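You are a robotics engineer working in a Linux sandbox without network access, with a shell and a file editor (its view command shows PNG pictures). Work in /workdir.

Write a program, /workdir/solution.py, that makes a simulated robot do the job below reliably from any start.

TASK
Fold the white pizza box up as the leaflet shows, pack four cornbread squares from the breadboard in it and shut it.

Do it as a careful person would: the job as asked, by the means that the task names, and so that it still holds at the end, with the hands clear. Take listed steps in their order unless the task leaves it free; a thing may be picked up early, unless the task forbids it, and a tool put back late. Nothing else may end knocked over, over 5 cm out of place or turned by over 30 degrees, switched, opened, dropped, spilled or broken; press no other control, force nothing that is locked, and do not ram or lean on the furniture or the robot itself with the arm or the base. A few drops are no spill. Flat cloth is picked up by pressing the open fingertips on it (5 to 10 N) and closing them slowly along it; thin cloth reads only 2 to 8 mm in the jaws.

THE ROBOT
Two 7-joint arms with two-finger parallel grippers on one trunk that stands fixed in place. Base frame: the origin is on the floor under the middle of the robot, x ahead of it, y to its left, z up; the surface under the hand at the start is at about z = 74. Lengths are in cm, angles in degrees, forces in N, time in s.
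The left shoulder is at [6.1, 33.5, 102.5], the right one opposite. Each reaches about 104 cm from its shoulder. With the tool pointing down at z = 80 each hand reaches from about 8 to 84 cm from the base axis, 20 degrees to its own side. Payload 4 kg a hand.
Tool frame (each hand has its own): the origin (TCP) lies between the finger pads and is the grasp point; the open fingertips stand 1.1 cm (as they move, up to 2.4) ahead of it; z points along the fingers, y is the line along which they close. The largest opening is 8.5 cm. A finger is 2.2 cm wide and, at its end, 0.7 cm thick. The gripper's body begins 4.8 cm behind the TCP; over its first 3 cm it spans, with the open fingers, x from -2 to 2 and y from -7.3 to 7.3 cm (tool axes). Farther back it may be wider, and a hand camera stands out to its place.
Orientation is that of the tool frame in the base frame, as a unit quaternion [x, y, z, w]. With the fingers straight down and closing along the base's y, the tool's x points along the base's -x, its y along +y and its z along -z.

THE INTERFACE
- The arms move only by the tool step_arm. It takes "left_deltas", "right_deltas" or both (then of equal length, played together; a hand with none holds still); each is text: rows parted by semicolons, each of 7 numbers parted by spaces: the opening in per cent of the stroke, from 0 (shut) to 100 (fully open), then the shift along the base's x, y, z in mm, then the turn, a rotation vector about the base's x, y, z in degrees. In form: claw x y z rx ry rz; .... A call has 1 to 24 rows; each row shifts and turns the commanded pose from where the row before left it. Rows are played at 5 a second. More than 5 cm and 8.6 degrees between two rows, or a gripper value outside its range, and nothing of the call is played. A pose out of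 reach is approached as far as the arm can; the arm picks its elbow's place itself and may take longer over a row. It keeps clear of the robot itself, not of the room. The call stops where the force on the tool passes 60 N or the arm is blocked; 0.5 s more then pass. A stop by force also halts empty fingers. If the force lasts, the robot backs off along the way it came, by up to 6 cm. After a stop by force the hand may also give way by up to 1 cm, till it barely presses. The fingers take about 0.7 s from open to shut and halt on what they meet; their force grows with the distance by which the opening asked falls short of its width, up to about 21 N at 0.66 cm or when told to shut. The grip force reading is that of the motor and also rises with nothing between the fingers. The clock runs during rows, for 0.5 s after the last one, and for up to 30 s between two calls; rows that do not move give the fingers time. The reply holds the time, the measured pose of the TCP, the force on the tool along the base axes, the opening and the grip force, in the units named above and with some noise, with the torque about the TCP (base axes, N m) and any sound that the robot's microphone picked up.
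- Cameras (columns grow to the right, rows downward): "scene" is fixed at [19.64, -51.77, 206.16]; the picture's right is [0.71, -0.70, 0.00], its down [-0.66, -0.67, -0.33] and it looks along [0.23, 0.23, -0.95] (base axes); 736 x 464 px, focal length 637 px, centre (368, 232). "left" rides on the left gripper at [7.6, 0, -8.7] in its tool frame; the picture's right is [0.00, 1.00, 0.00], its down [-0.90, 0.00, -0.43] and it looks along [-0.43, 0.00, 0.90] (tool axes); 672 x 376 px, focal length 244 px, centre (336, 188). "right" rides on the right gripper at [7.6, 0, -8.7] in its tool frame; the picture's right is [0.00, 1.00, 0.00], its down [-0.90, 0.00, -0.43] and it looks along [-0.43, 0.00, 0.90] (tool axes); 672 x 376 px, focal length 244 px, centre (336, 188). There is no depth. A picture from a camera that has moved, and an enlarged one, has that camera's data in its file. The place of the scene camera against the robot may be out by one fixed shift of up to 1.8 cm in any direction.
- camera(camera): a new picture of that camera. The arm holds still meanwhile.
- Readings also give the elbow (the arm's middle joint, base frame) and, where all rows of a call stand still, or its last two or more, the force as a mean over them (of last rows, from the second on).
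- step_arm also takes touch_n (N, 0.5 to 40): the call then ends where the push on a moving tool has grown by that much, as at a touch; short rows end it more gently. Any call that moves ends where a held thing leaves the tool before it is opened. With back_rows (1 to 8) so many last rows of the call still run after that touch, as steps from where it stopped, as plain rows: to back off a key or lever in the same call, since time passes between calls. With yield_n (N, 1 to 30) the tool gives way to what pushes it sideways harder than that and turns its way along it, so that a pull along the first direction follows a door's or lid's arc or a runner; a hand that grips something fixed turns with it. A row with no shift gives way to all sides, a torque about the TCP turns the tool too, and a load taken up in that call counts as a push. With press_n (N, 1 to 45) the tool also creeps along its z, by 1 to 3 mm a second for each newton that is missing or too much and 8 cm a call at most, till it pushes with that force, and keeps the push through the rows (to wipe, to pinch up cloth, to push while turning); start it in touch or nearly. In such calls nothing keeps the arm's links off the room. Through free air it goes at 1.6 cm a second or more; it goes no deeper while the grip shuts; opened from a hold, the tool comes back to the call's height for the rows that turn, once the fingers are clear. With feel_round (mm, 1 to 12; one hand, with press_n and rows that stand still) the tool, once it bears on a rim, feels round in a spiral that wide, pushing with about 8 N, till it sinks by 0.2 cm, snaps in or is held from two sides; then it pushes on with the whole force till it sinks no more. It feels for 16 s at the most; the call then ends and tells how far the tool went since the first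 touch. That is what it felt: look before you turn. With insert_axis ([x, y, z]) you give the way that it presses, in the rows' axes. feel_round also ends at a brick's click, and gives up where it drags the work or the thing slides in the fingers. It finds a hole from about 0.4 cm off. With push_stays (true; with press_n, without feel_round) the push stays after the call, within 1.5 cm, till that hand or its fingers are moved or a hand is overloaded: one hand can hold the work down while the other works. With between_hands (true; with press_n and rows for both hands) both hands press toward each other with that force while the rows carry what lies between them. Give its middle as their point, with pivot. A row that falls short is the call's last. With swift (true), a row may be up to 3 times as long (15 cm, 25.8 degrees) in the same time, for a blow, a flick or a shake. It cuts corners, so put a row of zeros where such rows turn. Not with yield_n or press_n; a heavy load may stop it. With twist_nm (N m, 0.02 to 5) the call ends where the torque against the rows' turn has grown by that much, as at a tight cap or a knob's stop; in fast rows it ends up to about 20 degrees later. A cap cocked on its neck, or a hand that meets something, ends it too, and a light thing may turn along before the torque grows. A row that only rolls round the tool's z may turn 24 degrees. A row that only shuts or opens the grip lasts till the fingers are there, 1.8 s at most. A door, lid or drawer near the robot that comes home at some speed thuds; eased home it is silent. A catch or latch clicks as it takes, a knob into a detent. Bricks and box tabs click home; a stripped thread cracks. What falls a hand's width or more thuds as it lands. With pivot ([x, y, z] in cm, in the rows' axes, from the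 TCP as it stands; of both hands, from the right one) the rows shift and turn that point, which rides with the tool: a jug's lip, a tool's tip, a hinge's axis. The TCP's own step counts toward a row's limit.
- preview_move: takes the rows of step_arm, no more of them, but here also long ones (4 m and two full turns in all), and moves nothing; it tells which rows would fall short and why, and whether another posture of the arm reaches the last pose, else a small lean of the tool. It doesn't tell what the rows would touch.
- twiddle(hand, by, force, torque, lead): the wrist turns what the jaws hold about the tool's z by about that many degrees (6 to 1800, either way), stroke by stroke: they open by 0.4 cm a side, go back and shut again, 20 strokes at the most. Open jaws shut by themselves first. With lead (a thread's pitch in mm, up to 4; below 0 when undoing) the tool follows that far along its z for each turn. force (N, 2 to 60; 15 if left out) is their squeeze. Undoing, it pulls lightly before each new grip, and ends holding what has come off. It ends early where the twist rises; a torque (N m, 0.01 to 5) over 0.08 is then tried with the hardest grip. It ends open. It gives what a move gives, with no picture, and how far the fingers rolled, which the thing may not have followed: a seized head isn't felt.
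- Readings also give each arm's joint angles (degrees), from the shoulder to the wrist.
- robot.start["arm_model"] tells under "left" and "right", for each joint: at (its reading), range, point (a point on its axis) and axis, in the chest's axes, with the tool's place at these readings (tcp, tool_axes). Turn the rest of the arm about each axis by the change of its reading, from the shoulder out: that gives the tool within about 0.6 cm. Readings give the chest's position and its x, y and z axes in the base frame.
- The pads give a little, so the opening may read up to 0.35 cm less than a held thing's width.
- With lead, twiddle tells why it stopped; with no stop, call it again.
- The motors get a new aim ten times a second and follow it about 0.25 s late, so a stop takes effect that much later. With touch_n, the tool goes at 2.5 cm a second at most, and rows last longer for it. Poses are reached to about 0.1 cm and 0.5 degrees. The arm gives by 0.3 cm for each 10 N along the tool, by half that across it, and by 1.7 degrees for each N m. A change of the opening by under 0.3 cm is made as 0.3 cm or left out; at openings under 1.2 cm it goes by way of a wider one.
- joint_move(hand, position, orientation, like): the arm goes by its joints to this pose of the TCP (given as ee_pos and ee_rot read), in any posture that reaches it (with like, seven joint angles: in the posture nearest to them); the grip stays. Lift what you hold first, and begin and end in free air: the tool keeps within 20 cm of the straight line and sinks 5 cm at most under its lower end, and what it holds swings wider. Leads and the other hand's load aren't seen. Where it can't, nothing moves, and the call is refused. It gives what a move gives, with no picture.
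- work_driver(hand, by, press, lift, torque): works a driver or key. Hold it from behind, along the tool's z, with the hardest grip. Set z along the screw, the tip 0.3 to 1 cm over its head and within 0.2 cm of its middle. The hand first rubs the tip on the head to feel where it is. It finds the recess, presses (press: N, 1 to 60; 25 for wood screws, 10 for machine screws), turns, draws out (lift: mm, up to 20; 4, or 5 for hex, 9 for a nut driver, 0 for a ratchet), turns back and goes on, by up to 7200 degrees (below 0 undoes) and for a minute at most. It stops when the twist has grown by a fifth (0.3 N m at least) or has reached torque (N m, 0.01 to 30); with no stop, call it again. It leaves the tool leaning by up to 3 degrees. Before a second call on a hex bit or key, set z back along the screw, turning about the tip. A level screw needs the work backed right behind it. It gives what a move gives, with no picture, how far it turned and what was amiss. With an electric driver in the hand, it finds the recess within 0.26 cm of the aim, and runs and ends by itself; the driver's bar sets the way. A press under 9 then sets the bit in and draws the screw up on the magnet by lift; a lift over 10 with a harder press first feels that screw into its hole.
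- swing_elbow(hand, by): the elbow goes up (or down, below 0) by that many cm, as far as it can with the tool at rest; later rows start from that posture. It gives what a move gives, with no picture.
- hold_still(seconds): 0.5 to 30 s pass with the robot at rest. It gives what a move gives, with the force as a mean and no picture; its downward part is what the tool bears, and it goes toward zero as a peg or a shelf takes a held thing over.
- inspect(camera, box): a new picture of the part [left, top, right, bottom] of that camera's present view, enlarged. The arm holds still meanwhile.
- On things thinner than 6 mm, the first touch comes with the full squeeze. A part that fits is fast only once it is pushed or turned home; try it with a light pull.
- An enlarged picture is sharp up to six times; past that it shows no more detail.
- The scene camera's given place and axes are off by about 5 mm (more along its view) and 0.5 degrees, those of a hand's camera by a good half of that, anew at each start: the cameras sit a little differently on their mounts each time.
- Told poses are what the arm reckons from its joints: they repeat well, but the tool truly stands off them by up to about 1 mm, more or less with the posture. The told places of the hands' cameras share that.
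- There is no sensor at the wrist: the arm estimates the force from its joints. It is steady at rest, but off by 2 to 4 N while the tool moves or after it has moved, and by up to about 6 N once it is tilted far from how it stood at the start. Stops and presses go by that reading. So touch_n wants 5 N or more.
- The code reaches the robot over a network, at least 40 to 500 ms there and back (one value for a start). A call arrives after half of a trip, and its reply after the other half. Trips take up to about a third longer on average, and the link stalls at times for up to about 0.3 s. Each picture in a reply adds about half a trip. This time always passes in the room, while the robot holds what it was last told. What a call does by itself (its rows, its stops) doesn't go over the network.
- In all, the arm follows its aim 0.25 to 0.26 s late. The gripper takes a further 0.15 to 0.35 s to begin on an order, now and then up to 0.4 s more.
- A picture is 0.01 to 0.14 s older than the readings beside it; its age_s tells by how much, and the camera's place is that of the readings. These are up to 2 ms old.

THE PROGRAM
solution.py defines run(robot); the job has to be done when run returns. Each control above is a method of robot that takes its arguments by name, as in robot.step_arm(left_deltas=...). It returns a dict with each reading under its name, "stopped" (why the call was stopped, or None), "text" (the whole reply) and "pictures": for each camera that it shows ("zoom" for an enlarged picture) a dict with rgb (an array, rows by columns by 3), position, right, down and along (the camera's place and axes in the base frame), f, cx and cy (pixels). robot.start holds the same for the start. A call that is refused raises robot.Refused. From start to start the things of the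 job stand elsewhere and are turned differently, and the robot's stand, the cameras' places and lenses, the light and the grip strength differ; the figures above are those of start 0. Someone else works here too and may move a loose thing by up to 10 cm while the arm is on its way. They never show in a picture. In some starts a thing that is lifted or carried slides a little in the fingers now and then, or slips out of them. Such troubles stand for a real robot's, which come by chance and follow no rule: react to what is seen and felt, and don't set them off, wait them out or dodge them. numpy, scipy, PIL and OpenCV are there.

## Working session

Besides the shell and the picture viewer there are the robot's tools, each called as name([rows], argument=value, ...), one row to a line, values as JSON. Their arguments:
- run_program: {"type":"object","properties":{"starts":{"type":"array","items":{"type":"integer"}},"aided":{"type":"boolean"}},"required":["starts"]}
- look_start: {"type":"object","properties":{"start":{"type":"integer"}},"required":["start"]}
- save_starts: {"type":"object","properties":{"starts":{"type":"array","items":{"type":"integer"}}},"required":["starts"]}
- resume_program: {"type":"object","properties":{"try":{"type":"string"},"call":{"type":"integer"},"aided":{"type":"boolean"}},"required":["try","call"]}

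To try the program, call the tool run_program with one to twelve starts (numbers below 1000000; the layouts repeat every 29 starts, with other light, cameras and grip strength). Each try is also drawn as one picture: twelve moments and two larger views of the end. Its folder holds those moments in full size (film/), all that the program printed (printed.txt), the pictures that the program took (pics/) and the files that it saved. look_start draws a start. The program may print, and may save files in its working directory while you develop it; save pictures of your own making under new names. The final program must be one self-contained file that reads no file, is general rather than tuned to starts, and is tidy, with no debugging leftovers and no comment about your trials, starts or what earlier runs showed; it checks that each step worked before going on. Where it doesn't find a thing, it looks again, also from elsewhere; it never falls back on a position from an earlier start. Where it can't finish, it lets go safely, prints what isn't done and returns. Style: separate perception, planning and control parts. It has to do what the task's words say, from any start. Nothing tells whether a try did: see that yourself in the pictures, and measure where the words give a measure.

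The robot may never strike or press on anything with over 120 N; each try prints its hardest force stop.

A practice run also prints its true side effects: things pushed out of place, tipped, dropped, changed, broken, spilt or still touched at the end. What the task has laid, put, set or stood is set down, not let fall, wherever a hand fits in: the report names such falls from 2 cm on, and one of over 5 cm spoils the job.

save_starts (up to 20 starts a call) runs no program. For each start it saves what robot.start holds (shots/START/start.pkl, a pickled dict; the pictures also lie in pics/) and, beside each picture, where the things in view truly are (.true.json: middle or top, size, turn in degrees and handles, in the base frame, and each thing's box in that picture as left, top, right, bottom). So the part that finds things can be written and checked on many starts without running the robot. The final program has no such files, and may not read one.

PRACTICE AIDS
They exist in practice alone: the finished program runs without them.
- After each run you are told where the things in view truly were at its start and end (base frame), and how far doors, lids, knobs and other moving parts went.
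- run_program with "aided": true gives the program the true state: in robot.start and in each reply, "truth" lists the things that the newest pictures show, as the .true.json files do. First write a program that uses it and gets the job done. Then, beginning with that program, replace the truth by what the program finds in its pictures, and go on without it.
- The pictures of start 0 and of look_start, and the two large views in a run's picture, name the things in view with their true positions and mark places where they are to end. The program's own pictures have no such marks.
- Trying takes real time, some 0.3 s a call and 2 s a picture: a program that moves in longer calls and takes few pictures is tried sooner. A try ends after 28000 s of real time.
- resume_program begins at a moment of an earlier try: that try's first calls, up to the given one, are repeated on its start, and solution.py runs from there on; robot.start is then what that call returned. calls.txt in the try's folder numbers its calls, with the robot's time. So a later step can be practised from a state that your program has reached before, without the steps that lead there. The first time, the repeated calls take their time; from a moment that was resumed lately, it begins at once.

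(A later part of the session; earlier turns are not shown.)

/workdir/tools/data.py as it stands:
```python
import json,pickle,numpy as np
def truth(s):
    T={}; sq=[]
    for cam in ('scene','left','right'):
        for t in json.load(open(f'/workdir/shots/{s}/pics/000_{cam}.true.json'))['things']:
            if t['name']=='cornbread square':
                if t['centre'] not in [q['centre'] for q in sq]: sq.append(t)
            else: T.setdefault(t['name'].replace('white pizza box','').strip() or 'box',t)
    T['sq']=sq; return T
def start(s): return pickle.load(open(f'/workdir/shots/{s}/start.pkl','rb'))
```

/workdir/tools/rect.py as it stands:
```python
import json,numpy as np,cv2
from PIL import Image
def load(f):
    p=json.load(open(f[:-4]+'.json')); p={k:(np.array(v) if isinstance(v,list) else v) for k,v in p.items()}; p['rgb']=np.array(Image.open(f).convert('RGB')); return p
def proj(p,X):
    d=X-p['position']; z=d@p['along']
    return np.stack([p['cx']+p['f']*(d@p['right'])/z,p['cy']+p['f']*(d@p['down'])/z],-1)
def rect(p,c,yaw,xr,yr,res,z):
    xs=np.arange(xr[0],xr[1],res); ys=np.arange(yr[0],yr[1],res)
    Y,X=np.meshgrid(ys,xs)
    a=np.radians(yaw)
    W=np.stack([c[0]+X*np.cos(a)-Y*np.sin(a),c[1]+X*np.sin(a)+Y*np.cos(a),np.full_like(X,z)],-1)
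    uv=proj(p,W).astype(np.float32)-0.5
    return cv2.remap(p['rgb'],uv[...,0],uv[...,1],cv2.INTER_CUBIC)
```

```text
truly, parts that move: white pizza box right back ear turns from 90 (shut) to 0 (open) degrees: 0 at the start, -21.1 to 141.7 on the way, 84.9 at the end; white pizza box right lid wing turns from 90 (shut) to 0 (open) degrees: 0 at the start, 0 to 159.8 on the way, 94.4 at the end; white pizza box right side turns from 90 (shut) to 0 (open) degrees: 0 at the start, 0 to 143.7 on the way, 89.1 at the end; white pizza box back wall turns from 90 (shut) to 0 (open) degrees: -0 at the start, -0.4 to 90.5 on the way, 38.9 at the end; white pizza box lid turns from 90 (shut) to 0 (open) degrees: 0 at the start, -0.3 to 13.3 on the way, -0.3 at the end; white pizza box right front ear turns from 90 (shut) to 0 (open) degrees: -0 at the start, -21.1 to 141.6 on the way, 89.6 at the end; white pizza box left back ear turns from 90 (shut) to 0 (open) degrees: 0 at the start, -17.9 to 141.9 on the way, 84.9 at the end; white pizza box lid flap turns from 90 (shut) to 0 (open) degrees: 0 at the start, 0 to 89.7 on the way, 49.9 at the end
Trying again, because the square is no longer where it was.
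Trying again, because the square is no longer where it was.
Trying again, because the square is no longer where it was.
Trying again, because the square is no longer where it was.
Trying again, because the square is no longer where it was.
Trying again, because the square is no longer where it was.
Trying again, because the square is no longer where it was.
Stopped because the tries ran out. Not done: four squares are packed; the lid is shut.
END t=1088 calls=466 real=1585

start 57: the program ran to its end; ended at 1269 s after 492 calls; force stops 0; side effects: none; picture: runs/055_start57/film.png
truly, at the start (base frame, cm): white pizza box middle [61.2, -29.1, 74.2], turned 34.0 degrees; cornbread square middle [75.9, 6.1, 76.5], turned -93.0 degrees; white pizza box inside top [61.1, -29.0, 74.3], turned 34.0 degrees; cornbread square middle [85.1, 5.3, 76.5], turned -96.0 degrees; cornbread square middle [75.2, -1.8, 76.5], turned -98.0 degrees; cornbread square middle [84.3, -2.7, 76.5], turned -92.0 degrees; white pizza box left back ear middle [45.5, -25.7, 74.2], turned to -0.0 degrees (shut 90.0, open 0.0); white pizza box left side middle [52.0, -35.3, 74.2], turned to -0.0 degrees (shut 90.0, open 0.0); napkin middle [65.7, 22.2, 75.8], its own corners [[69.8, 24.4, 74.1], [75.3, 18.4, 74.1], [67.2, 13.4, 74.1], [54.6, 31.0, 74.1]], 29% lying open; white pizza box back wall middle [54.7, -19.5, 74.2], turned to -0.1 degrees (shut 90.0, open 0.0); white pizza box left lid wing middle [39.9, -15.6, 74.1], turned to 0.0 degrees (shut 90.0, open 0.0); white pizza box lid flap middle [42.6, -1.4, 74.2], turned to 0.0 degrees (shut 90.0, open 0.0); white pizza box right lid wing middle [56.7, -4.4, 74.1], turned to 0.0 degrees (shut 90.0, open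 0.0); white pizza box lid middle [48.5, -10.3, 74.1], turned to 0.1 degrees (shut 90.0, open 0.0); white pizza box left front ear middle [58.5, -45.1, 74.2], turned to -0.0 degrees (shut 90.0, open 0.0); white pizza box right back ear middle [63.9, -13.3, 74.2], turned to -0.0 degrees (shut 90.0, open 0.0)
truly, at the end (base frame, cm): white pizza box middle [48.5, -19.8, 74.1], turned -180.0 degrees; cornbread square middle [52.1, -22.6, 75.8], turned -179.0 degrees; white pizza box inside top [48.6, -19.9, 74.3], turned -180.0 degrees; cornbread square middle [45.1, -22.7, 75.8], turned -179.0 degrees; cornbread square middle [52.0, -16.0, 75.8], turned -179.0 degrees; cornbread square middle [45.2, -16.1, 75.8], turned -180.0 degrees; white pizza box right back ear middle [42.7, -28.7, 76.6], turned to 89.4 degrees (shut 90.0, open 0.0); white pizza box back wall middle [48.6, -29.0, 76.6], turned to 87.4 degrees (shut 90.0, open 0.0); white pizza box left back ear middle [54.5, -28.6, 76.6], turned to 89.4 degrees (shut 90.0, open 0.0); napkin middle [65.7, 22.2, 75.8], its own corners [[69.8, 24.4, 74.1], [75.3, 18.4, 74.1], [67.2, 13.4, 74.1], [54.6, 31.0, 74.1]], 29% lying open; white pizza box lid middle [48.6, -20.5, 79.0], turned to 92.7 degrees (shut 90.0, open 0.0); white pizza box right lid wing middle [40.4, -20.2, 77.1], turned to 92.8 degrees (shut 90.0, open 0.0); white pizza box right side middle [39.9, -19.8, 76.6], turned to 89.3 degrees (shut 90.0, open 0.0); white pizza box wall top middle [48.5, -10.9, 79.1], turned to 87.2 degrees (shut 90.0, open 0.0); white pizza box front wall middle [48.5, -10.6, 76.6], turned to 89.4 degrees (shut 90.0, open 0.0); white pizza box left lid wing middle [56.6, -20.1, 77.1], turned to 93.6 degrees (shut 90.0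, open 0.0)
truly, parts that move: white pizza box left back ear turns from 90 (shut) to 0 (open) degrees: -0 at the start, -24.4 to 142.2 on the way, 89.4 at the end; white pizza box left side turns from 90 (shut) to 0 (open) degrees: -0 at the start, -0 to 144.9 on the way, 89.3 at the end; white pizza box back wall turns from 90 (shut) to 0 (open) degrees: -0.1 at the start, -0.7 to 90.5 on the way, 87.4 at the end; white pizza box left lid wing turns from 90 (shut) to 0 (open) degrees: 0 at the start, 0 to 159.2 on the way, 93.6 at the end; white pizza box lid flap turns from 90 (shut) to 0 (open) degrees: 0 at the start, 0 to 111.3 on the way, 86.9 at the end; white pizza box right lid wing turns from 90 (shut) to 0 (open) degrees: 0 at the start, 0 to 157.6 on the way, 92.8 at the end; white pizza box lid turns from 90 (shut) to 0 (open) degrees: 0.1 at the start, -0.4 to 92.7 on the way, 92.7 at the end; white pizza box left front ear turns from 90 (shut) to 0 (open) degrees: -0 at the start, -24.4 to 142.3 on the way, 89.6 at the end
END t=1268 calls=492 real=1827
```

```bash
cd /workdir; for s in 36 51; do tools/lg 055_start$s 'pic left|squares|Trying' x | sed 's/ true.*//' | grep -B6 -m1 Trying | cut -c1-200; done; for s in 31 37 41; do grep -B8 -m1 "nothing to hold" runs/055_start$s/log.txt | sed 's/ J\[[^]]*\]//; s/|.*//' | grep -v "pic\|wood" | cut -c1-150;  grep -h "FOLD\|PLACE lid" runs/055_start$s/log.txt | tail -n +3 | cut -c1-90; done
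```

```text
#375 pic left find_packed/view_from
   squares [(51.3, -22.7, 74.3, 0)]
#377 pic left find_loose/view_from
   squares [(63.1, 6.4, 75.0, 170), (63.8, 13.5, 75.0, 83), (73.3, 12.4, 75.0, 82)]
#379 pic left transfer/find_again
   squares [(64.6, 13.6, 75.0, 84)]
#379 Trying again, because the square is no longer where it was.
#353 pic left find_packed/view_from
   squares []
#355 pic left find_loose/view_from
   squares [(67.4, 16.1, 75.0, 89), (67.2, 24.0, 75.0, 94), (76.2, 24.4, 75.0, 93), (76.4, 16.4, 75.0, 95)]
#357 pic left transfer/find_again
   squares [(67.4, 16.0, 75.0, 89), (76.1, 24.0, 75.0, 90)]
#357 Trying again, because the square is no longer where it was.
#458 t=1177 hold_down/press L e(0,0,0) F(-3,0,-3) w0.00/22 R e(0,-0.1,0) F(-2,0,1) w7.53/0 
#459 t=1178 hold_down/press L e(0,0,0.4) F(-4,0,4) w0.00/22 R e(0,-0.1,0) F(-2,0,1) w7.53/0 
#460 t=1180 hold_down/press L e(0.2,0,0.8) F(-2,0,11) w0.00/22 R e(0,-0.1,0) F(-2,0,1) w7.53/0 
#461 t=1181 hold_down/press L e(-0.1,0,0.1) F(-4,0,0) w0.00/22 R e(0,-0.1,0) F(-2,0,1) w7.53/0 
#462 t=1182 hold_down/press L e(0,0,0.1) F(-2,0,-4) w0.00/22 R e(0,-0.1,0) F(-2,0,1) w7.53/0 
#463 t=1184 hold_down/press L e(0,0,0.1) F(-2,-1,-4) w0.00/22 R e(0,-0.1,0) F(-2,0,0) w7.53/0 
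#463 Trying again, because the left hand finds nothing to hold down.
   PLACE lid_work (39.0 -6.0 205) fw=9
   FOLD (('wing', 1), 159, [8.0, 24.0], [-4.0, 25.0], 30)
   FOLD (('wing', -1), 159, [-8.0, 21.0], [3.0, 19.0], 38)
   FOLD ('flap', 84, [0.0, 31.0], [-0.0, 19.0], 30)
   PLACE lid_work (39.0 -6.0 205) bw=3
#464 t=1020 hold_down/press L e(0,0,0) F(0,0,0) w0.00/20 R e(-0.1,0,0) F(0,1,0) w7.55/0 
#465 t=1022 hold_down/press L e(0,-0.1,0.4) F(-1,0,10) w0.00/19 R e(-0.1,0,0) F(1,1,-1) w7.55/0 
#466 t=1022 hold_down/press L e(0.1,0,0.6) F(0,2,16) w0.00/20 R e(-0.1,0,0) F(0,1,-1) w7.55/0 
#467 t=1023 hold_down/press L e(0,0,0.1) F(-1,0,4) w0.00/19 R e(-0.1,0,0) F(0,2,-1) w7.55/0 
#468 t=1024 hold_down/press L e(0,-0.1,0) F(0,-1,1) w0.00/19 R e(-0.1,0,0) F(0,2,-1) w7.55/0 
#469 t=1026 hold_down/press L e(0,-0.1,0) F(1,-1,0) w0.00/19 R e(-0.1,0,0) F(0,2,-2) w7.55/0 
#469 Trying again, because the left hand finds nothing to hold down.
   PLACE lid_work (39.0 -4.0 210) fw=8
   FOLD (('wing', 1), 159, [8.0, 24.0], [-4.0, 25.0], 30)
   FOLD (('wing', -1), 159, [-8.0, 21.0], [5.0, 19.0], 30)
   FOLD ('flap', 84, [0.0, 31.0], [-0.0, 19.0], 30)
#488 t=1244 hold_down/press L e(0,0,0) F(2,-2,-2) w0.00/15 R e(0.1,0,0) F(-2,1,1) w7.56/0 
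#489 t=1245 hold_down/press L e(0,0,0.4) F(0,1,8) w0.00/15 R e(0.1,0,0) F(-2,0,1) w7.56/0 
#490 t=1246 hold_down/press L e(0.1,-0.2,0.8) F(2,0,12) w0.00/15 R e(0.1,0,0) F(-2,0,1) w7.56/0 
#491 t=1248 hold_down/press L e(0.1,0,0.2) F(0,-1,2) w0.00/15 R e(0,0,0) F(-2,1,0) w7.56/0 
#492 t=1249 hold_down/press L e(0,0,0.1) F(2,0,2) w0.00/15 R e(0.1,0,0) F(-2,1,0) w7.56/0 
#493 t=1250 hold_down/press L e(0,0,0.1) F(1,0,1) w0.00/16 R e(0,0,0) F(-2,1,0) w7.56/0 
#493 Trying again, because the left hand finds nothing to hold down.
   PLACE lid_work (39.0 -4.0 210) fw=9
   FOLD (('wing', 1), 159, [8.0, 24.0], [-4.0, 25.0], 30)
   FOLD (('wing', -1), 159, [-8.0, 21.0], [5.0, 19.0], 30)
   FOLD ('flap', 84, [0.0, 31.0], [-0.0, 19.0], 30)
   PLACE lid_work (39.0 -4.0 210) bw=3
```

```bash
cd /workdir && wc -l src/*.py && cat work/lib.py
```

```text
# notes
Leaflet: 2 sides up, 3 four ears in, 4 front wall up, 5 wall top over, 6 inner wall down (tabs in slots), 7 back wall+lid up, 8 wings+flap in, 9 shut (wings+flap inside).
Box frame: front=-y, right=+x, truth yaw = x axis. base +-8.65 x +-9.16, t=0.3; side to 13.6; ear hinge y=+-8.82; front wall to -14.08, top to -14.72, inner to -19.3 (tabs -19.6); back wall to 14.05; lid to 31.38; flap to 35.6; wing hinge 8.17 to 12.4
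Gripper (Robotiq 2F85, tool frame, shut): pads z -1.5..2.3(2.4), x+-1.1, y+-0.7; finger backs to z=1.7,y+-1.25,x+-0.75; linkage (y+-2.9,z-2.2)->(y+-6.2,z-6.5), x+-1.7; body r 3.7 from z=-10; camera cube x 6.5..9.8,z -11.6..-8.4; block x -5.3..-3,z -12.2..-8.4; vision module x 4..9,y+-5,z-16..-13
step_arm gives no pictures. truth limited to ~16 things. dev: ./mk dev/lib0.py dev/eN.py -> solution.py ; tools/mont.py out cols scale files
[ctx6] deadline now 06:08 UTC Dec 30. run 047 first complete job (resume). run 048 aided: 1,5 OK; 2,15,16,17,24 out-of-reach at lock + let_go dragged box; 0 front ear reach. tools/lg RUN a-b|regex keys
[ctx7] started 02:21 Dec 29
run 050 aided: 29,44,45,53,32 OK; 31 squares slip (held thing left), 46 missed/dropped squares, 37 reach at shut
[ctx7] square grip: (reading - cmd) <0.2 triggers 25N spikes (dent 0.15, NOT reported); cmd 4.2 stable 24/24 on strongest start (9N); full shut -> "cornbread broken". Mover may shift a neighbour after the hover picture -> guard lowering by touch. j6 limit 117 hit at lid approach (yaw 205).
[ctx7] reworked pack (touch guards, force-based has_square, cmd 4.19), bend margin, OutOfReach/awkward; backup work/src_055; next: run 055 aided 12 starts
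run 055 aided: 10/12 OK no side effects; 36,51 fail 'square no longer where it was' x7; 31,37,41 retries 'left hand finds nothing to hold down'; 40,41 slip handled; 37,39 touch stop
  172 src/a_geom.py
  319 src/b_see.py
  556 src/c_plan.py
  248 src/d_ctrl.py
  398 src/e_job.py
 1693 total
import sys,time,glob; sys.path.insert(0,'/workdir/tools')
from data import *
from rect import load
from PIL import Image
for _f in ('a_geom','b_see','c_plan'): exec(compile(open(f'/workdir/src/{_f}.py').read(),f'/workdir/src/{_f}.py','exec'))
def overlay(v,solids,fe,k=2):
    im=cv2.resize(v.rgb,None,fx=k,fy=k,interpolation=cv2.INTER_CUBIC); bl,n=v.outline(solids); px=v.project(blend(solids,bl)); f,g=fe(v,px,n,2.5)
    for p,q,ok,nn in zip(px,f,g,n):
        d=(q-p)@nn; c=(0,0,255) if ok and abs(d)<1.3 else (255,0,0) if ok else (0,0,0)
        cv2.circle(im,tuple(np.round((p+0.5)*k-0.5).astype(int).tolist()),1,c,-1)
        if ok: cv2.line(im,tuple(np.round((p+.5)*k-.5).astype(int).tolist()),tuple(np.round((p+.5+4*d*nn)*k-.5).astype(int).tolist()),(0,160,0),1)
    return im
def V(f,**k):
    p=load(f); v=View(p,**k); v.rgb=p['rgb']; return v
def fine_truth(s):
    T=truth(s); b=Box(*T['box']['centre'][:2],T['box']['yaw']); A=[];W=[]
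    loc={'box':(0,0),'right side':(11.125,0),'left side':(-11.125,0),'back wall':(0,11.6),'front wall':(0,-11.62),'wall top':(0,-14.4),'lid':(0,22.72),'lid flap':(0,33.45)}
    for k,l in loc.items():
        if k in T: A.append(l); W.append(T[k]['centre'][:2])
    r=least_squares(lambda p:np.ravel([Box(*p).point(*l)[:2]-w for l,w in zip(A,W)]),[*b.centre[:2],b.yaw]); return Box(*r.x)
def true_squares(s): return [Square(*q['centre'][:2],75,q['yaw']) for q in truth(s)['sq']]
def true_room(s):
    import os,pickle
    f=f'/workdir/work/room{s}.pkl'
    if not os.path.exists(f):
        tb=fine_truth(s); vs=[V(f'/workdir/shots/{s}/pics/000_{c}.png',opening=w) for c,w in (('right',8.5),('left',8.5),('scene',None))]
        for v,sp in zip(vs,(1,1,4)):
            v.error=fit_outline([v],lambda e:(tb.solids(),e),np.zeros(6),MOUNT_ERROR*sp,View.card_edges,(14,9,5,3))[0]
        pickle.dump(Room(vs,tb,true_squares(s)).layers,open(f,'wb'))
    r=Room.__new__(Room); r.layers=pickle.load(open(f,'rb')); return r
def draw_room(r,boxes,k=1):
    im=np.full((*MAP_SHAPE,3),235,np.uint8)
    for i,c in ((0,(90,90,90)),(2,(150,100,60)),(1,(250,160,0))): im[r.layers[i][0]<=0]=c
    im[int(NEAREST_X/MAP_CELL)]=(200,200,255)
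    im=cv2.resize(im,None,fx=k,fy=k,interpolation=cv2.INTER_NEAREST)
    for b,c in boxes:
        m=cv2.resize(flat_cover(b.solids()),None,fx=k,fy=k,interpolation=cv2.INTER_NEAREST); cv2.drawContours(im,cv2.findContours(m,cv2.RETR_EXTERNAL,cv2.CHAIN_APPROX_NONE)[0],-1,c,1)
    return im[::-1,::-1][20*k:200*k,30*k:].copy()
def sheet(ims,cols,f='/workdir/work/a.png'):
    ims=list(ims)+[np.zeros_like(ims[0])]*(-len(ims)%cols); Image.fromarray(np.vstack([np.hstack(ims[i:i+cols]) for i in range(0,len(ims),cols)])).save(f)
import pickle
def state(run,call):
    d=pickle.load(open(f'/workdir/runs/{run}/state_{call}.pkl','rb')); d['B']=Box(*d['box']); r=d['room']=Room.__new__(Room); r.layers=[(a.astype(np.float32),z) for a,z in d['layers']]; return d
def pics(run,cam=''): return sorted(glob.glob(f'/workdir/runs/{run}/pics/*{cam}.png'))
import re as _re
def pic_of(run):
    """call number -> picture file"""
    out={}
    for cam in ('left','right','scene'):
        calls=[int(m[1]) for m in _re.finditer(r'^#(\d+) pic %s'%cam,open(f'/workdir/runs/{run}/log.txt').read(),_re.M)]
        fs=sorted(pics(run,cam),key=lambda f:int(f.split('/')[-1].split('_')[0]))
        out.update(zip(calls,fs[len(fs)-len(calls):]))
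    return out
```

```bash
cd /workdir && cat src/a_geom.py src/b_see.py
```

```text
import itertools
import re

import cv2
import numpy as np
from scipy.optimize import least_squares
from scipy.spatial.transform import Rotation


class Trouble(Exception):
    """A step did not go as it should."""


class OutOfReach(Trouble):
    """An arm could not go where it was sent."""


# ======================================================================================
# Geometry: lengths in cm, angles in degrees
# ======================================================================================
EX, EY, UP = np.eye(3)
TABLE_Z = 74.0


def vec(*values):
    return np.array(values, float)


def unit(v):
    return np.asarray(v, float) / np.linalg.norm(v)


def wrap(angle):
    return (angle + 180) % 360 - 180


def azimuth(v):
    return np.degrees(np.arctan2(v[1], v[0]))


def cos_sin(angle):
    return np.cos(np.radians(angle)), np.sin(np.radians(angle))


def heading(angle):
    return vec(*cos_sin(angle), 0)


def rotation(vector):
    return cv2.Rodrigues(np.radians(np.asarray(vector, float)))[0]


def turn(axis, angle):
    return rotation(unit(axis) * angle)


def rotation_vector(R):
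    return np.degrees(Rotation.from_matrix(R).as_rotvec())


def axes(z, x):
    """The orientation whose z is the given one and whose x is as near as can be to x."""
    z = unit(z)
    x = unit(x - z * (x @ z))
    return np.column_stack([x, np.cross(z, x), z])


# ======================================================================================
# The box: rigid panels on creases, described as the flat blank lies
# (origin under the middle of the base, x along the front wall, y toward the lid)
# ======================================================================================
CARD = 0.3
SIDE_X, BASE_Y, EAR_Y, WALL = 8.65, 9.16, 8.82, 4.95
LID_Y, WING_X, FLAP_Y, TUCK = 14.05, 8.2, 31.38, 4.17


def both_sides(half):
    return half + [(-x, y) for x, y in reversed(half)]


def make_panels():
    """name: (parent, middle of its crease, direction away from the crease, outline)"""
    panels = {
        "base": (None, None, None, both_sides([(SIDE_X, -BASE_Y), (SIDE_X, BASE_Y)])),
        "front": ("base", (0, -BASE_Y), -EY, both_sides([(8.8, -14.08), (8.8, -BASE_Y)])),
        "top": ("front", (0, -14.08), -EY, both_sides([(8.4, -14.72), (8.4, -14.08)])),
        "inner": ("top", (0, -14.72), -EY, both_sides([(8.1, -19.45), (8.4, -14.72)])),
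        "back": ("base", (0, BASE_Y), EY, both_sides([(8.7, BASE_Y), (8.7, LID_Y)])),
        "lid": ("back", (0, LID_Y), EY, both_sides([(8.3, LID_Y), (8.3, FLAP_Y)])),
        "flap": ("lid", (0, FLAP_Y), EY, both_sides([(7.8, FLAP_Y), (6.6, 35.57)])),
    }
    side = [(SIDE_X, -8.85), (13.6, -8.85), (13.6, 8.85), (SIDE_X, 8.85)]
    ear = [(9.0, EAR_Y), (13.4, EAR_Y), (13.4, 12.63), (12.4, 14.6), (9.0, 14.6)]
    wing = [(WING_X, 14.77), (9.28, 15.03), (10.33, 15.92), (11.29, 17.24), (12.35, 19.33),
            (12.35, 29.24), (WING_X, 30.87)]
    for sx in (1, -1):
        panels["side", sx] = ("base", (sx * SIDE_X, 0), sx * EX, [(sx * x, y) for x, y in side])
        panels["wing", sx] = ("lid", (sx * WING_X, 24), sx * EX, [(sx * x, y) for x, y in wing])
        for sy in (1, -1):
            panels["ear", sx, sy] = (("side", sx), (sx * 11.2, sy * EAR_Y), sy * EY,
                                     [(sx * x, sy * y) for x, y in ear])
    return panels


PANELS = make_panels()
SIDES, WINGS = ([(name, 1), (name, -1)] for name in ("side", "wing"))
CORNERS = [vec(*[(x, y, z) for x, y in panel[3] for z in (0, CARD)]) for panel in PANELS.values()]
CAKE, BEVEL, BOARD = (4.6, 5.2, 3.0), 0.33, 1.0


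class Box:
    """Where the box lies on the table and how far each crease is folded."""

    def __init__(self, x, y, yaw, folds=None):
        self.centre, self.yaw, self.folds = vec(x, y, TABLE_Z), yaw, dict(folds or {})
        self.R = turn(UP, yaw)

    def folded(self, folds):
        return Box(*self.centre[:2], self.yaw, {**self.folds, **folds})

    def angle(self, panel):
        return self.folds.get(panel, 0.0)

    def moved(self, x, y, yaw):
        return Box(x, y, yaw, self.folds)

    def point(self, x, y, z=0.0):
        return self.centre + self.R @ vec(x, y, z)

    def local(self, points):
        return (points - self.centre) @ self.R

    def holds(self, point):
        return max(abs(self.local(point)[:2])) < SIDE_X

    def frame(self, panel):
        """(R, t) that takes the flat blank's coordinates on this panel into the room."""
        parent, crease, out, _ = PANELS[panel]
        if parent is None:
            return self.R, self.centre
        R, t = self.frame(parent)
        fold, pivot = rotation(vec(out[1], -out[0], 0) * self.angle(panel)), vec(*crease, CARD / 2)
        return R @ fold, t + R @ (pivot - fold @ pivot)

    def solids(self):
        """The corners of each panel, in the room."""
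        frames = [self.frame(panel) for panel in PANELS]
        return [corners @ R.T + t for corners, (R, t) in zip(CORNERS, frames)]

    def rims(self):
        """Points along the edges of all panels."""
        return np.vstack([np.linspace(a, b, int(np.linalg.norm(b - a) / 1.5) + 2)
                          for corners in self.solids() for a, b in zip(corners[::2], np.roll(corners[::2], 1, axis=0))])


class Square:
    """A cornbread square: the middle of its underside, its heading and its size."""

    def __init__(self, x, y, z, yaw, size=CAKE):
        self.foot, self.yaw, self.size = vec(x, y, z), yaw, vec(*size)

    def solids(self):
        signs = vec(*itertools.product((-1, 1), repeat=3))
        corners = np.vstack([signs * (self.size / 2 - BEVEL * (1 - face)) for face in np.eye(3)])
        return [corners @ turn(UP, self.yaw).T + self.foot + self.size[2] / 2 * UP]

    def distance(self, points):
        """How far the nearest of the points is from the square; below zero inside it."""
        beyond = abs((points - self.foot - self.size[2] / 2 * UP) @ turn(UP, self.yaw)) - self.size / 2
        return (np.linalg.norm(beyond.clip(min=0), axis=1) + beyond.max(axis=1).clip(max=0)).min()


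# ======================================================================================
# Perception
# ======================================================================================
MOUNT_ERROR = vec(0.3, 0.3, 0.3, 0.3, 0.3, 0.3)      # of a hand's camera: shift and turn
MAP_ORIGIN, MAP_CELL, MAP_SHAPE = vec(0, -100), 0.5, (230, 320)
NEAREST_X = 31.0                                     # nearer to the robot, the table may have ended
MAP_XY = MAP_ORIGIN + MAP_CELL * np.moveaxis(np.indices(MAP_SHAPE), 0, -1)


def sample(image, pixels, nearest=False):
    pixels = np.asarray(pixels, np.float32)
    return cv2.remap(image.astype(np.float32), pixels[..., 0], pixels[..., 1],
                     cv2.INTER_NEAREST if nearest else cv2.INTER_LINEAR)


class View:
    """One picture, with the colour ratios that tell card, wood and cake apart."""

    def __init__(self, picture, error=np.zeros(6), opening=None):
        self.place = vec(*picture["position"])
        self.axes = vec(picture["right"], picture["down"], picture["along"])
        self.focus, self.middle, self.error = picture["f"], vec(picture["cx"], picture["cy"]) - 0.5, error
        red, green, blue = np.moveaxis(cv2.GaussianBlur(picture["rgb"].astype(np.float32), (0, 0), 0.7) + 1, 2, 0)
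        self.red, self.green, self.blue = red, green / red, blue / red
        row, column = np.indices(red.shape)
        self.clear = np.ones(red.shape, bool)
        if opening is not None:
            aside = abs(column - self.middle[0])
            self.clear = (row < 203 + 0.45 * np.maximum(0, aside - 30 - 11 * opening)) | (aside < 9 * opening) & (row < 325)
        pale = self.blue > np.where(red > 245, 0.85, 0.70)
        self.wood = self.clear & ~pale & (self.blue > 0.28) & (self.green > 0.66) & (self.green < 1.02)
        self.card = self.clear & pale & (self.green > 0.85) & (self.green < 1.15) & (red > 35)
        self.wood_blue = np.median(self.blue[self.wood]) if self.wood.any() else 0.5
        self.bare = self.wood & ((self.blue < 1.2 * self.wood_blue) | (red > 245) & (self.blue < 0.75))
        self.warm = self.clear & (self.blue < 1.05 * self.wood_blue) & (self.green > 0.48) & (self.green < 0.98)
        self.cake = self.warm & (self.blue < 0.82 * self.wood_blue)
        self.glow = np.log(red) - 1.5 * np.log(np.where(self.green > 0.45, self.blue, 1).clip(0.5 * self.wood_blue, 1))

    def camera(self, error=None):
        error = self.error if error is None else error
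        return self.place + error[:3] @ self.axes, rotation(error[3:]) @ self.axes

    def project(self, points, error=None):
        place, camera_axes = self.camera(error)
        seen = (points - place) @ camera_axes.T
        return self.middle + self.focus * seen[..., :2] / np.maximum(seen[..., 2:], 1.0)

    def on_level(self, pixel, z):
        place, camera_axes = self.camera()
        ray = np.append((pixel - self.middle) / self.focus, 1) @ camera_axes
        return place + ray * (z - place[2]) / ray[2]

    def on_map(self, image, z=TABLE_Z):
        """The image as it lies on the table top, or on another level."""
        return sample(image, self.project(np.dstack([MAP_XY, np.full(MAP_SHAPE, z)])))

    def hull(self, corners):
        pixels = self.project(corners)
        return pixels, cv2.convexHull(pixels.astype(np.float32), clockwise=False, returnPoints=False)[:, 0]

    def cover(self, solids):
        """Which pixels the solids cover."""
        mask = np.zeros(self.red.shape, np.uint8)
        for pixels, hull in map(self.hull, solids):
            cv2.fillConvexPoly(mask, np.round(16 * pixels[hull]).astype(np.int32), 1, shift=4)
        return mask

    def outline(self, solids):
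        """Points on the outline of the solids, as blends of their corners, and its normals."""
        blends, normals, first = [], [], 0
        for corners in solids:
            pixels, hull = self.hull(corners)
            for a, b in zip(hull, np.roll(hull, -1)):
                side = pixels[b] - pixels[a]
                length = np.linalg.norm(side)
                for along in np.arange(3.0, min(length, 600) - 2.5, 3.0):
                    blends.append((first + a, first + b, along / length))
                    normals.append(vec(side[1], -side[0]) / length)
            first += len(corners)
        blends, normals = np.reshape(blends, (-1, 3)), np.reshape(normals, (-1, 2))
        beyond = self.project(blend(solids, blends)) + 2.5 * normals
        keep = sample(self.clear & ~self.cover(solids).astype(bool), beyond[None], nearest=True)[0] > 0
        return blends[keep], normals[keep]

    def edges(self, image, pixels, normals, reach, least):
        """Along each normal, where the image falls most steeply, and whether it does so clearly."""
        steps = np.arange(-reach - 2, reach + 2.1, 0.5)
        profile = sample(image, pixels[:, None] + steps[:, None] * normals[:, None])
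        fall = profile[:, :-6] - profile[:, 6:]
        steps = steps[3:-3]
        peak = np.argmax(fall * (1 - 0.3 * (steps / (reach + 1)) ** 2), axis=1)
        height = fall[np.arange(len(peak)), peak]
        weight = np.maximum(fall - 0.6 * height[:, None], 0) * (abs(steps - steps[peak, None]) < 2.6) + 1e-9
        offset = weight @ steps / weight.sum(axis=1)
        return pixels + offset[:, None] * normals, height > least

    def card_edges(self, pixels, normals, reach):
        found, clear = self.edges(np.clip(self.blue, 0.3, 1.05), pixels, normals, reach, 0.10)
        inside, outside = (sample(mask, (found + by * normals)[None])[0] > 0.4
                           for mask, by in ((self.card, -2.5), (self.wood, 3.5)))
        return found, clear & inside & outside

    def cake_edges(self, pixels, normals, reach):
        found, clear = self.edges(self.glow, pixels, normals, reach, 0.2)
        return found, clear & (sample(self.warm, (found - 3 * normals)[None])[0] > 0.4)


def blend(solids, blends):
    corners = np.vstack(solids)
    a, b = corners[blends[:, 0].astype(int)], corners[blends[:, 1].astype(int)]
    return a + blends[:, 2:] * (b - a)


def fit_outline(views, build, start, spread, find_edges, reaches):
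    """Moves a model till its outline lies on the edges in the pictures.

    build(values) gives the solids and the camera's error (None: as known). The result is the
    values and the number of outline points that lie on an edge, and of those in view.
    """
    values = start = vec(*start)
    for reach in reaches:
        solids, error = build(values)
        matches = []
        for view in views:
            view.error = view.error if error is None else error
            blends, normals = view.outline(solids)
            if len(blends):
                found, good = find_edges(view, view.project(blend(solids, blends)), normals, reach)
                matches.append((view, blends[good], normals[good], found[good], len(good)))

        def misses(values):
            solids, error = build(values)
            return np.concatenate([[]] + [((view.project(blend(solids, blends), error) - found) * normals).sum(axis=1)
                                          for view, blends, normals, found, _ in matches])

        def residuals(values):
            miss = misses(values)
            return np.r_[miss / np.sqrt(1 + (4 * miss / reach) ** 2) / 1.5, (values - start) / spread]

        values = least_squares(residuals, values, x_scale=np.minimum(spread, 2), max_nfev=8).x
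    return values, int((abs(misses(values)) < 1.3).sum()), sum(match[4] for match in matches)


def likeness(view):
    return view.card.astype(np.float32) - view.wood


def search_box(views, box, turns, reach):
    """The place near the given one where the box's shape best fits what is white on the table."""
    white = sum(view.on_map(likeness(view)) for view in views).clip(-1, 1)
    shape = np.zeros(MAP_SHAPE, np.uint8)
    eye = views[0].place
    middle = vec(*MAP_SHAPE) / 2
    for corners in box.solids():
        cast = eye[:2] + (corners[:, :2] - eye[:2]) * (eye[2] - TABLE_Z) / np.maximum(eye[2] - corners[:, 2:], 5)
        cells = (cast - box.centre[:2]) / MAP_CELL + middle
        cv2.fillConvexPoly(shape, cv2.convexHull(np.round(cells[:, ::-1]).astype(np.int32)), 1)
    ring = cv2.dilate(shape, np.ones((11, 11))) - shape
    pattern = (shape / shape.sum() - ring / ring.sum()).astype(np.float32)
    near = np.linalg.norm(MAP_XY - box.centre[:2], axis=2) < reach
    best = (-np.inf, box)
    for angle in turns:
        turned = cv2.warpAffine(pattern, cv2.getRotationMatrix2D(tuple(middle[::-1]), angle, 1), MAP_SHAPE[::-1])
        score = np.where(near, cv2.filter2D(white, -1, turned, borderType=cv2.BORDER_CONSTANT), -np.inf)
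        cell = np.unravel_index(score.argmax(), MAP_SHAPE)
        if score[cell] > best[0]:
            best = (score[cell], box.moved(*MAP_XY[cell], wrap(box.yaw + angle)))
    return best[1]


def search_fold(views, box, panel):
    """The box with this crease at the angle that best fits what is white in the pictures."""
    whites = [likeness(view) for view in views]

    def fit(angle):
        solids = box.folded({panel: angle}).solids()
        return sum((view.cover(solids) * white).sum() for view, white in zip(views, whites)) - abs(angle - box.angle(panel))

    return box.folded({panel: max([box.angle(panel), *range(0, 100, 5)], key=fit)})


def fit_box(views, box, panels=(), with_camera=False):
    """The box with its place and these creases fitted, and how much of its outline was found."""
    def make(values):
        return Box(*values[:3], {**box.folds, **dict(zip(panels, values[3:]))})

    start = [*box.centre[:2], box.yaw] + [box.angle(panel) for panel in panels] + [0.0] * 6 * with_camera
    spread = np.r_[3, 3, 10, [8] * len(panels), MOUNT_ERROR[:6 * with_camera]]
    values, found, count = fit_outline(
        views, lambda values: (make(values).solids(), values[-6:] if with_camera else None),
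        start, spread, View.card_edges, (9, 5, 3, 2.5))
    if with_camera:
        for view in views:
            view.error = values[-6:]
    return make(values), found / max(count, 60)


def refit_box(views, box, changed):
    """Finds the box again after work on it: the best of several ways in which it may have changed."""
    guesses = [box, search_box(views, box, range(-40, 41, 4), 14)]
    for panel in changed:
        guesses += [search_fold(views, guess, panel) for guess in guesses]
    distinct = {(*np.round(guess.centre), round(guess.yaw / 4), *map(guess.angle, changed)): guess for guess in guesses[::-1]}
    return max((fit_box(views, guess, creases_in_sight(guess)) for guess in distinct.values()), key=lambda fit: fit[1])


def creases_in_sight(box):
    """The creases that have been worked on and that shape the outline of the box."""
    panels = [panel for panel in (*SIDES, *WINGS, "flap", "back", "lid") if panel in box.folds]
    panels += [panel for panel in ("front", "inner") if panel in box.folds][:1]
    return panels + [("ear", sx, sy) for sx in (1, -1) for sy in (1, -1)
                     if box.angle(("side", sx)) > 50 and box.angle(("ear", sx, sy)) < 60]


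def calibrate(views, box, doubt):
    """The error in a camera's stated place and axes, from its pictures of the box."""
    error = fit_outline(views, lambda error: (box.solids(), error), np.zeros(6), doubt * MOUNT_ERROR,
                        View.card_edges, (14, 9, 5, 3))[0]
    for view in views:
        view.error = error
    return error


def on_dark_ground(view, square):
    """Whether the square stands on the board, which is darker than it, as the table and the card are not."""
    rim = vec(*[np.clip(1.5 * heading(angle), -1, 1) for angle in range(0, 360, 10)]) * (square.size / 2 + 0.7)
    pixels = view.project(rim @ turn(UP, square.yaw).T + square.foot)[None]
    cover = view.cover(square.solids()) > 0
    ground = sample(view.red, pixels)[sample(view.clear & ~cover, pixels) > 0.99]
    return not (len(ground) and cover.any()) or np.percentile(ground, 40) < 0.8 * np.median(view.red[cover])


def fit_square(view, x, y, packed):
    """The square near (x, y) that best fits the picture, and how much of its outline was found."""
    def fit(start, spread, reaches):
        values, found, count = fit_outline([view], lambda values: (Square(*values).solids(), None),
                                           start, spread, View.cake_edges, reaches)
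        return found / max(count, 12), tuple(values)

    size = view.focus / np.linalg.norm(vec(x, y, TABLE_Z + 3) - view.place)
    rough = max(fit((x, y, TABLE_Z + BOARD, yaw), vec(2, 2, 0.01, 30), (size, size / 2)) for yaw in (0, 45, 90, 135))[1]
    z = TABLE_Z + (CARD if packed else BOARD * on_dark_ground(view, Square(*rough)))
    share, values = max(fit((*rough[:2], z, rough[3] + yaw), vec(2, 2, 0.01, 30), (size, size / 2, 3, 2.5))
                        for yaw in (0, 90))
    return Square(*values), share


def find_squares(view, box, packed=False):
    """The cornbread squares in the box, or those outside it: warm spots that are brighter than what lies around."""
    level = TABLE_Z + 2.5
    seen, glow, cake = (view.on_map(image, level) for image in (view.clear, view.glow * view.clear, view.warm if packed else view.cake))
    radius = np.linalg.norm(np.indices((21, 21)) - 10, axis=0) * MAP_CELL

    def mean(image, where):
        kernel = where.astype(np.float32) / where.sum()
        return cv2.filter2D(image, -1, kernel) / np.maximum(cv2.filter2D(seen, -1, kernel), 1e-3)

    disc, ring = radius < 2.1, (radius > 3.4) & (radius < 4.6)
    whole = cv2.blur(seen, (11, 11)) > 0.8
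    contrast = np.where(whole & (mean(cake, disc) > 0.7), mean(glow, disc) - mean(glow, ring), 0)
    peaks = (contrast > 0.3) & (contrast == cv2.dilate(contrast, np.ones((13, 13))))
    fits = [fit_square(view, x, y, packed) for x, y in MAP_XY[peaks] if box.holds(vec(x, y, level)) == packed]
    return merged(square for square, share in fits if share > (0.25 if packed else 0.6))


def merged(squares):
    """The squares without those that were seen twice."""
    kept = []
    for square in squares:
        kept += [square] * all(np.linalg.norm(square.foot - other.foot) > 3.5 for other in kept)
    return kept


def flat_cover(solids):
    mask = np.zeros(MAP_SHAPE, np.uint8)
    for corners in solids:
        cells = np.round((corners[:, :2] - MAP_ORIGIN) / MAP_CELL).astype(np.int32)
        cv2.fillConvexPoly(mask, cv2.convexHull(cells[:, ::-1]), 1)
    return mask


def signed_distance(mask):
    outside, inside = (cv2.distanceTransform(part, cv2.DIST_L2, 5) for part in (1 - mask, mask))
    return MAP_CELL * (outside - inside)


class Room:
    """What stands on the table besides the box: the board, the squares, and all that is not seen to be bare."""

    def __init__(self, views, box, squares):
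        board = flat_cover(Square(*square.foot, square.yaw, square.size + vec(3.6, 5.6, 0)).solids()[0] for square in squares)
        bare = cv2.dilate(board, np.ones((7, 7))) > 0
        for view in views:
            wood = view.bare | view.wood & (view.red > 245)
            bare |= view.on_map(wood | cv2.dilate(view.cover(box.solids()), np.ones((7, 7))) & view.clear) > 0.5
        tall = (~bare & (MAP_XY[..., 0] > NEAREST_X)).astype(np.uint8)
        tall = cv2.morphologyEx(cv2.morphologyEx(tall, cv2.MORPH_OPEN, np.ones((5, 5))), cv2.MORPH_CLOSE, np.ones((9, 9)))
        cakes = flat_cover(square.solids()[0] for square in squares)
        self.layers = [(signed_distance(mask), TABLE_Z + height)
                       for mask, height in ((tall, 12), (cakes, BOARD + CAKE[2]), (board, BOARD))]

    def clearance(self, points):
        """How far each point is from the nearest of these things."""
        cells = np.round((points[..., :2] - MAP_ORIGIN) / MAP_CELL).astype(int).clip(0, vec(*MAP_SHAPE).astype(int) - 1)
        offsets = [(distance[cells[..., 0], cells[..., 1]], points[..., 2] - top) for distance, top in self.layers]
        return np.min([np.where(above > 0, np.hypot(np.maximum(beside, 0), above), beside) for beside, above in offsets], axis=0)


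def wood_instead(view, box, hands):
    """The area in square cm of bare table that shows where the box should be and no ball of the hands is."""
    scale = view.focus / np.linalg.norm(box.point(0, 0) - view.place)
    inside = vec(*[box.point(x, y, z) for x in (-7, 7) for y in (-9.5, 8) for z in (0, 3.3)])
    rim, spot = (np.ones((int(size * scale) + 2,) * 2) for size in (1.4, 0.6))
    expected = cv2.erode(view.cover(box.solids()), rim) & ~view.cover([inside])
    for centre, radius in zip(hands[:, :3], hands[:, 3] + 1.5):
        depth = (centre - view.place) @ view.axes[2]
        if depth > radius:
            cv2.circle(expected, view.project(centre).astype(int).tolist(), int(view.focus * radius / depth), 0, -1)
    return cv2.morphologyEx(expected & view.bare, cv2.MORPH_OPEN, spot).sum() / scale ** 2
```

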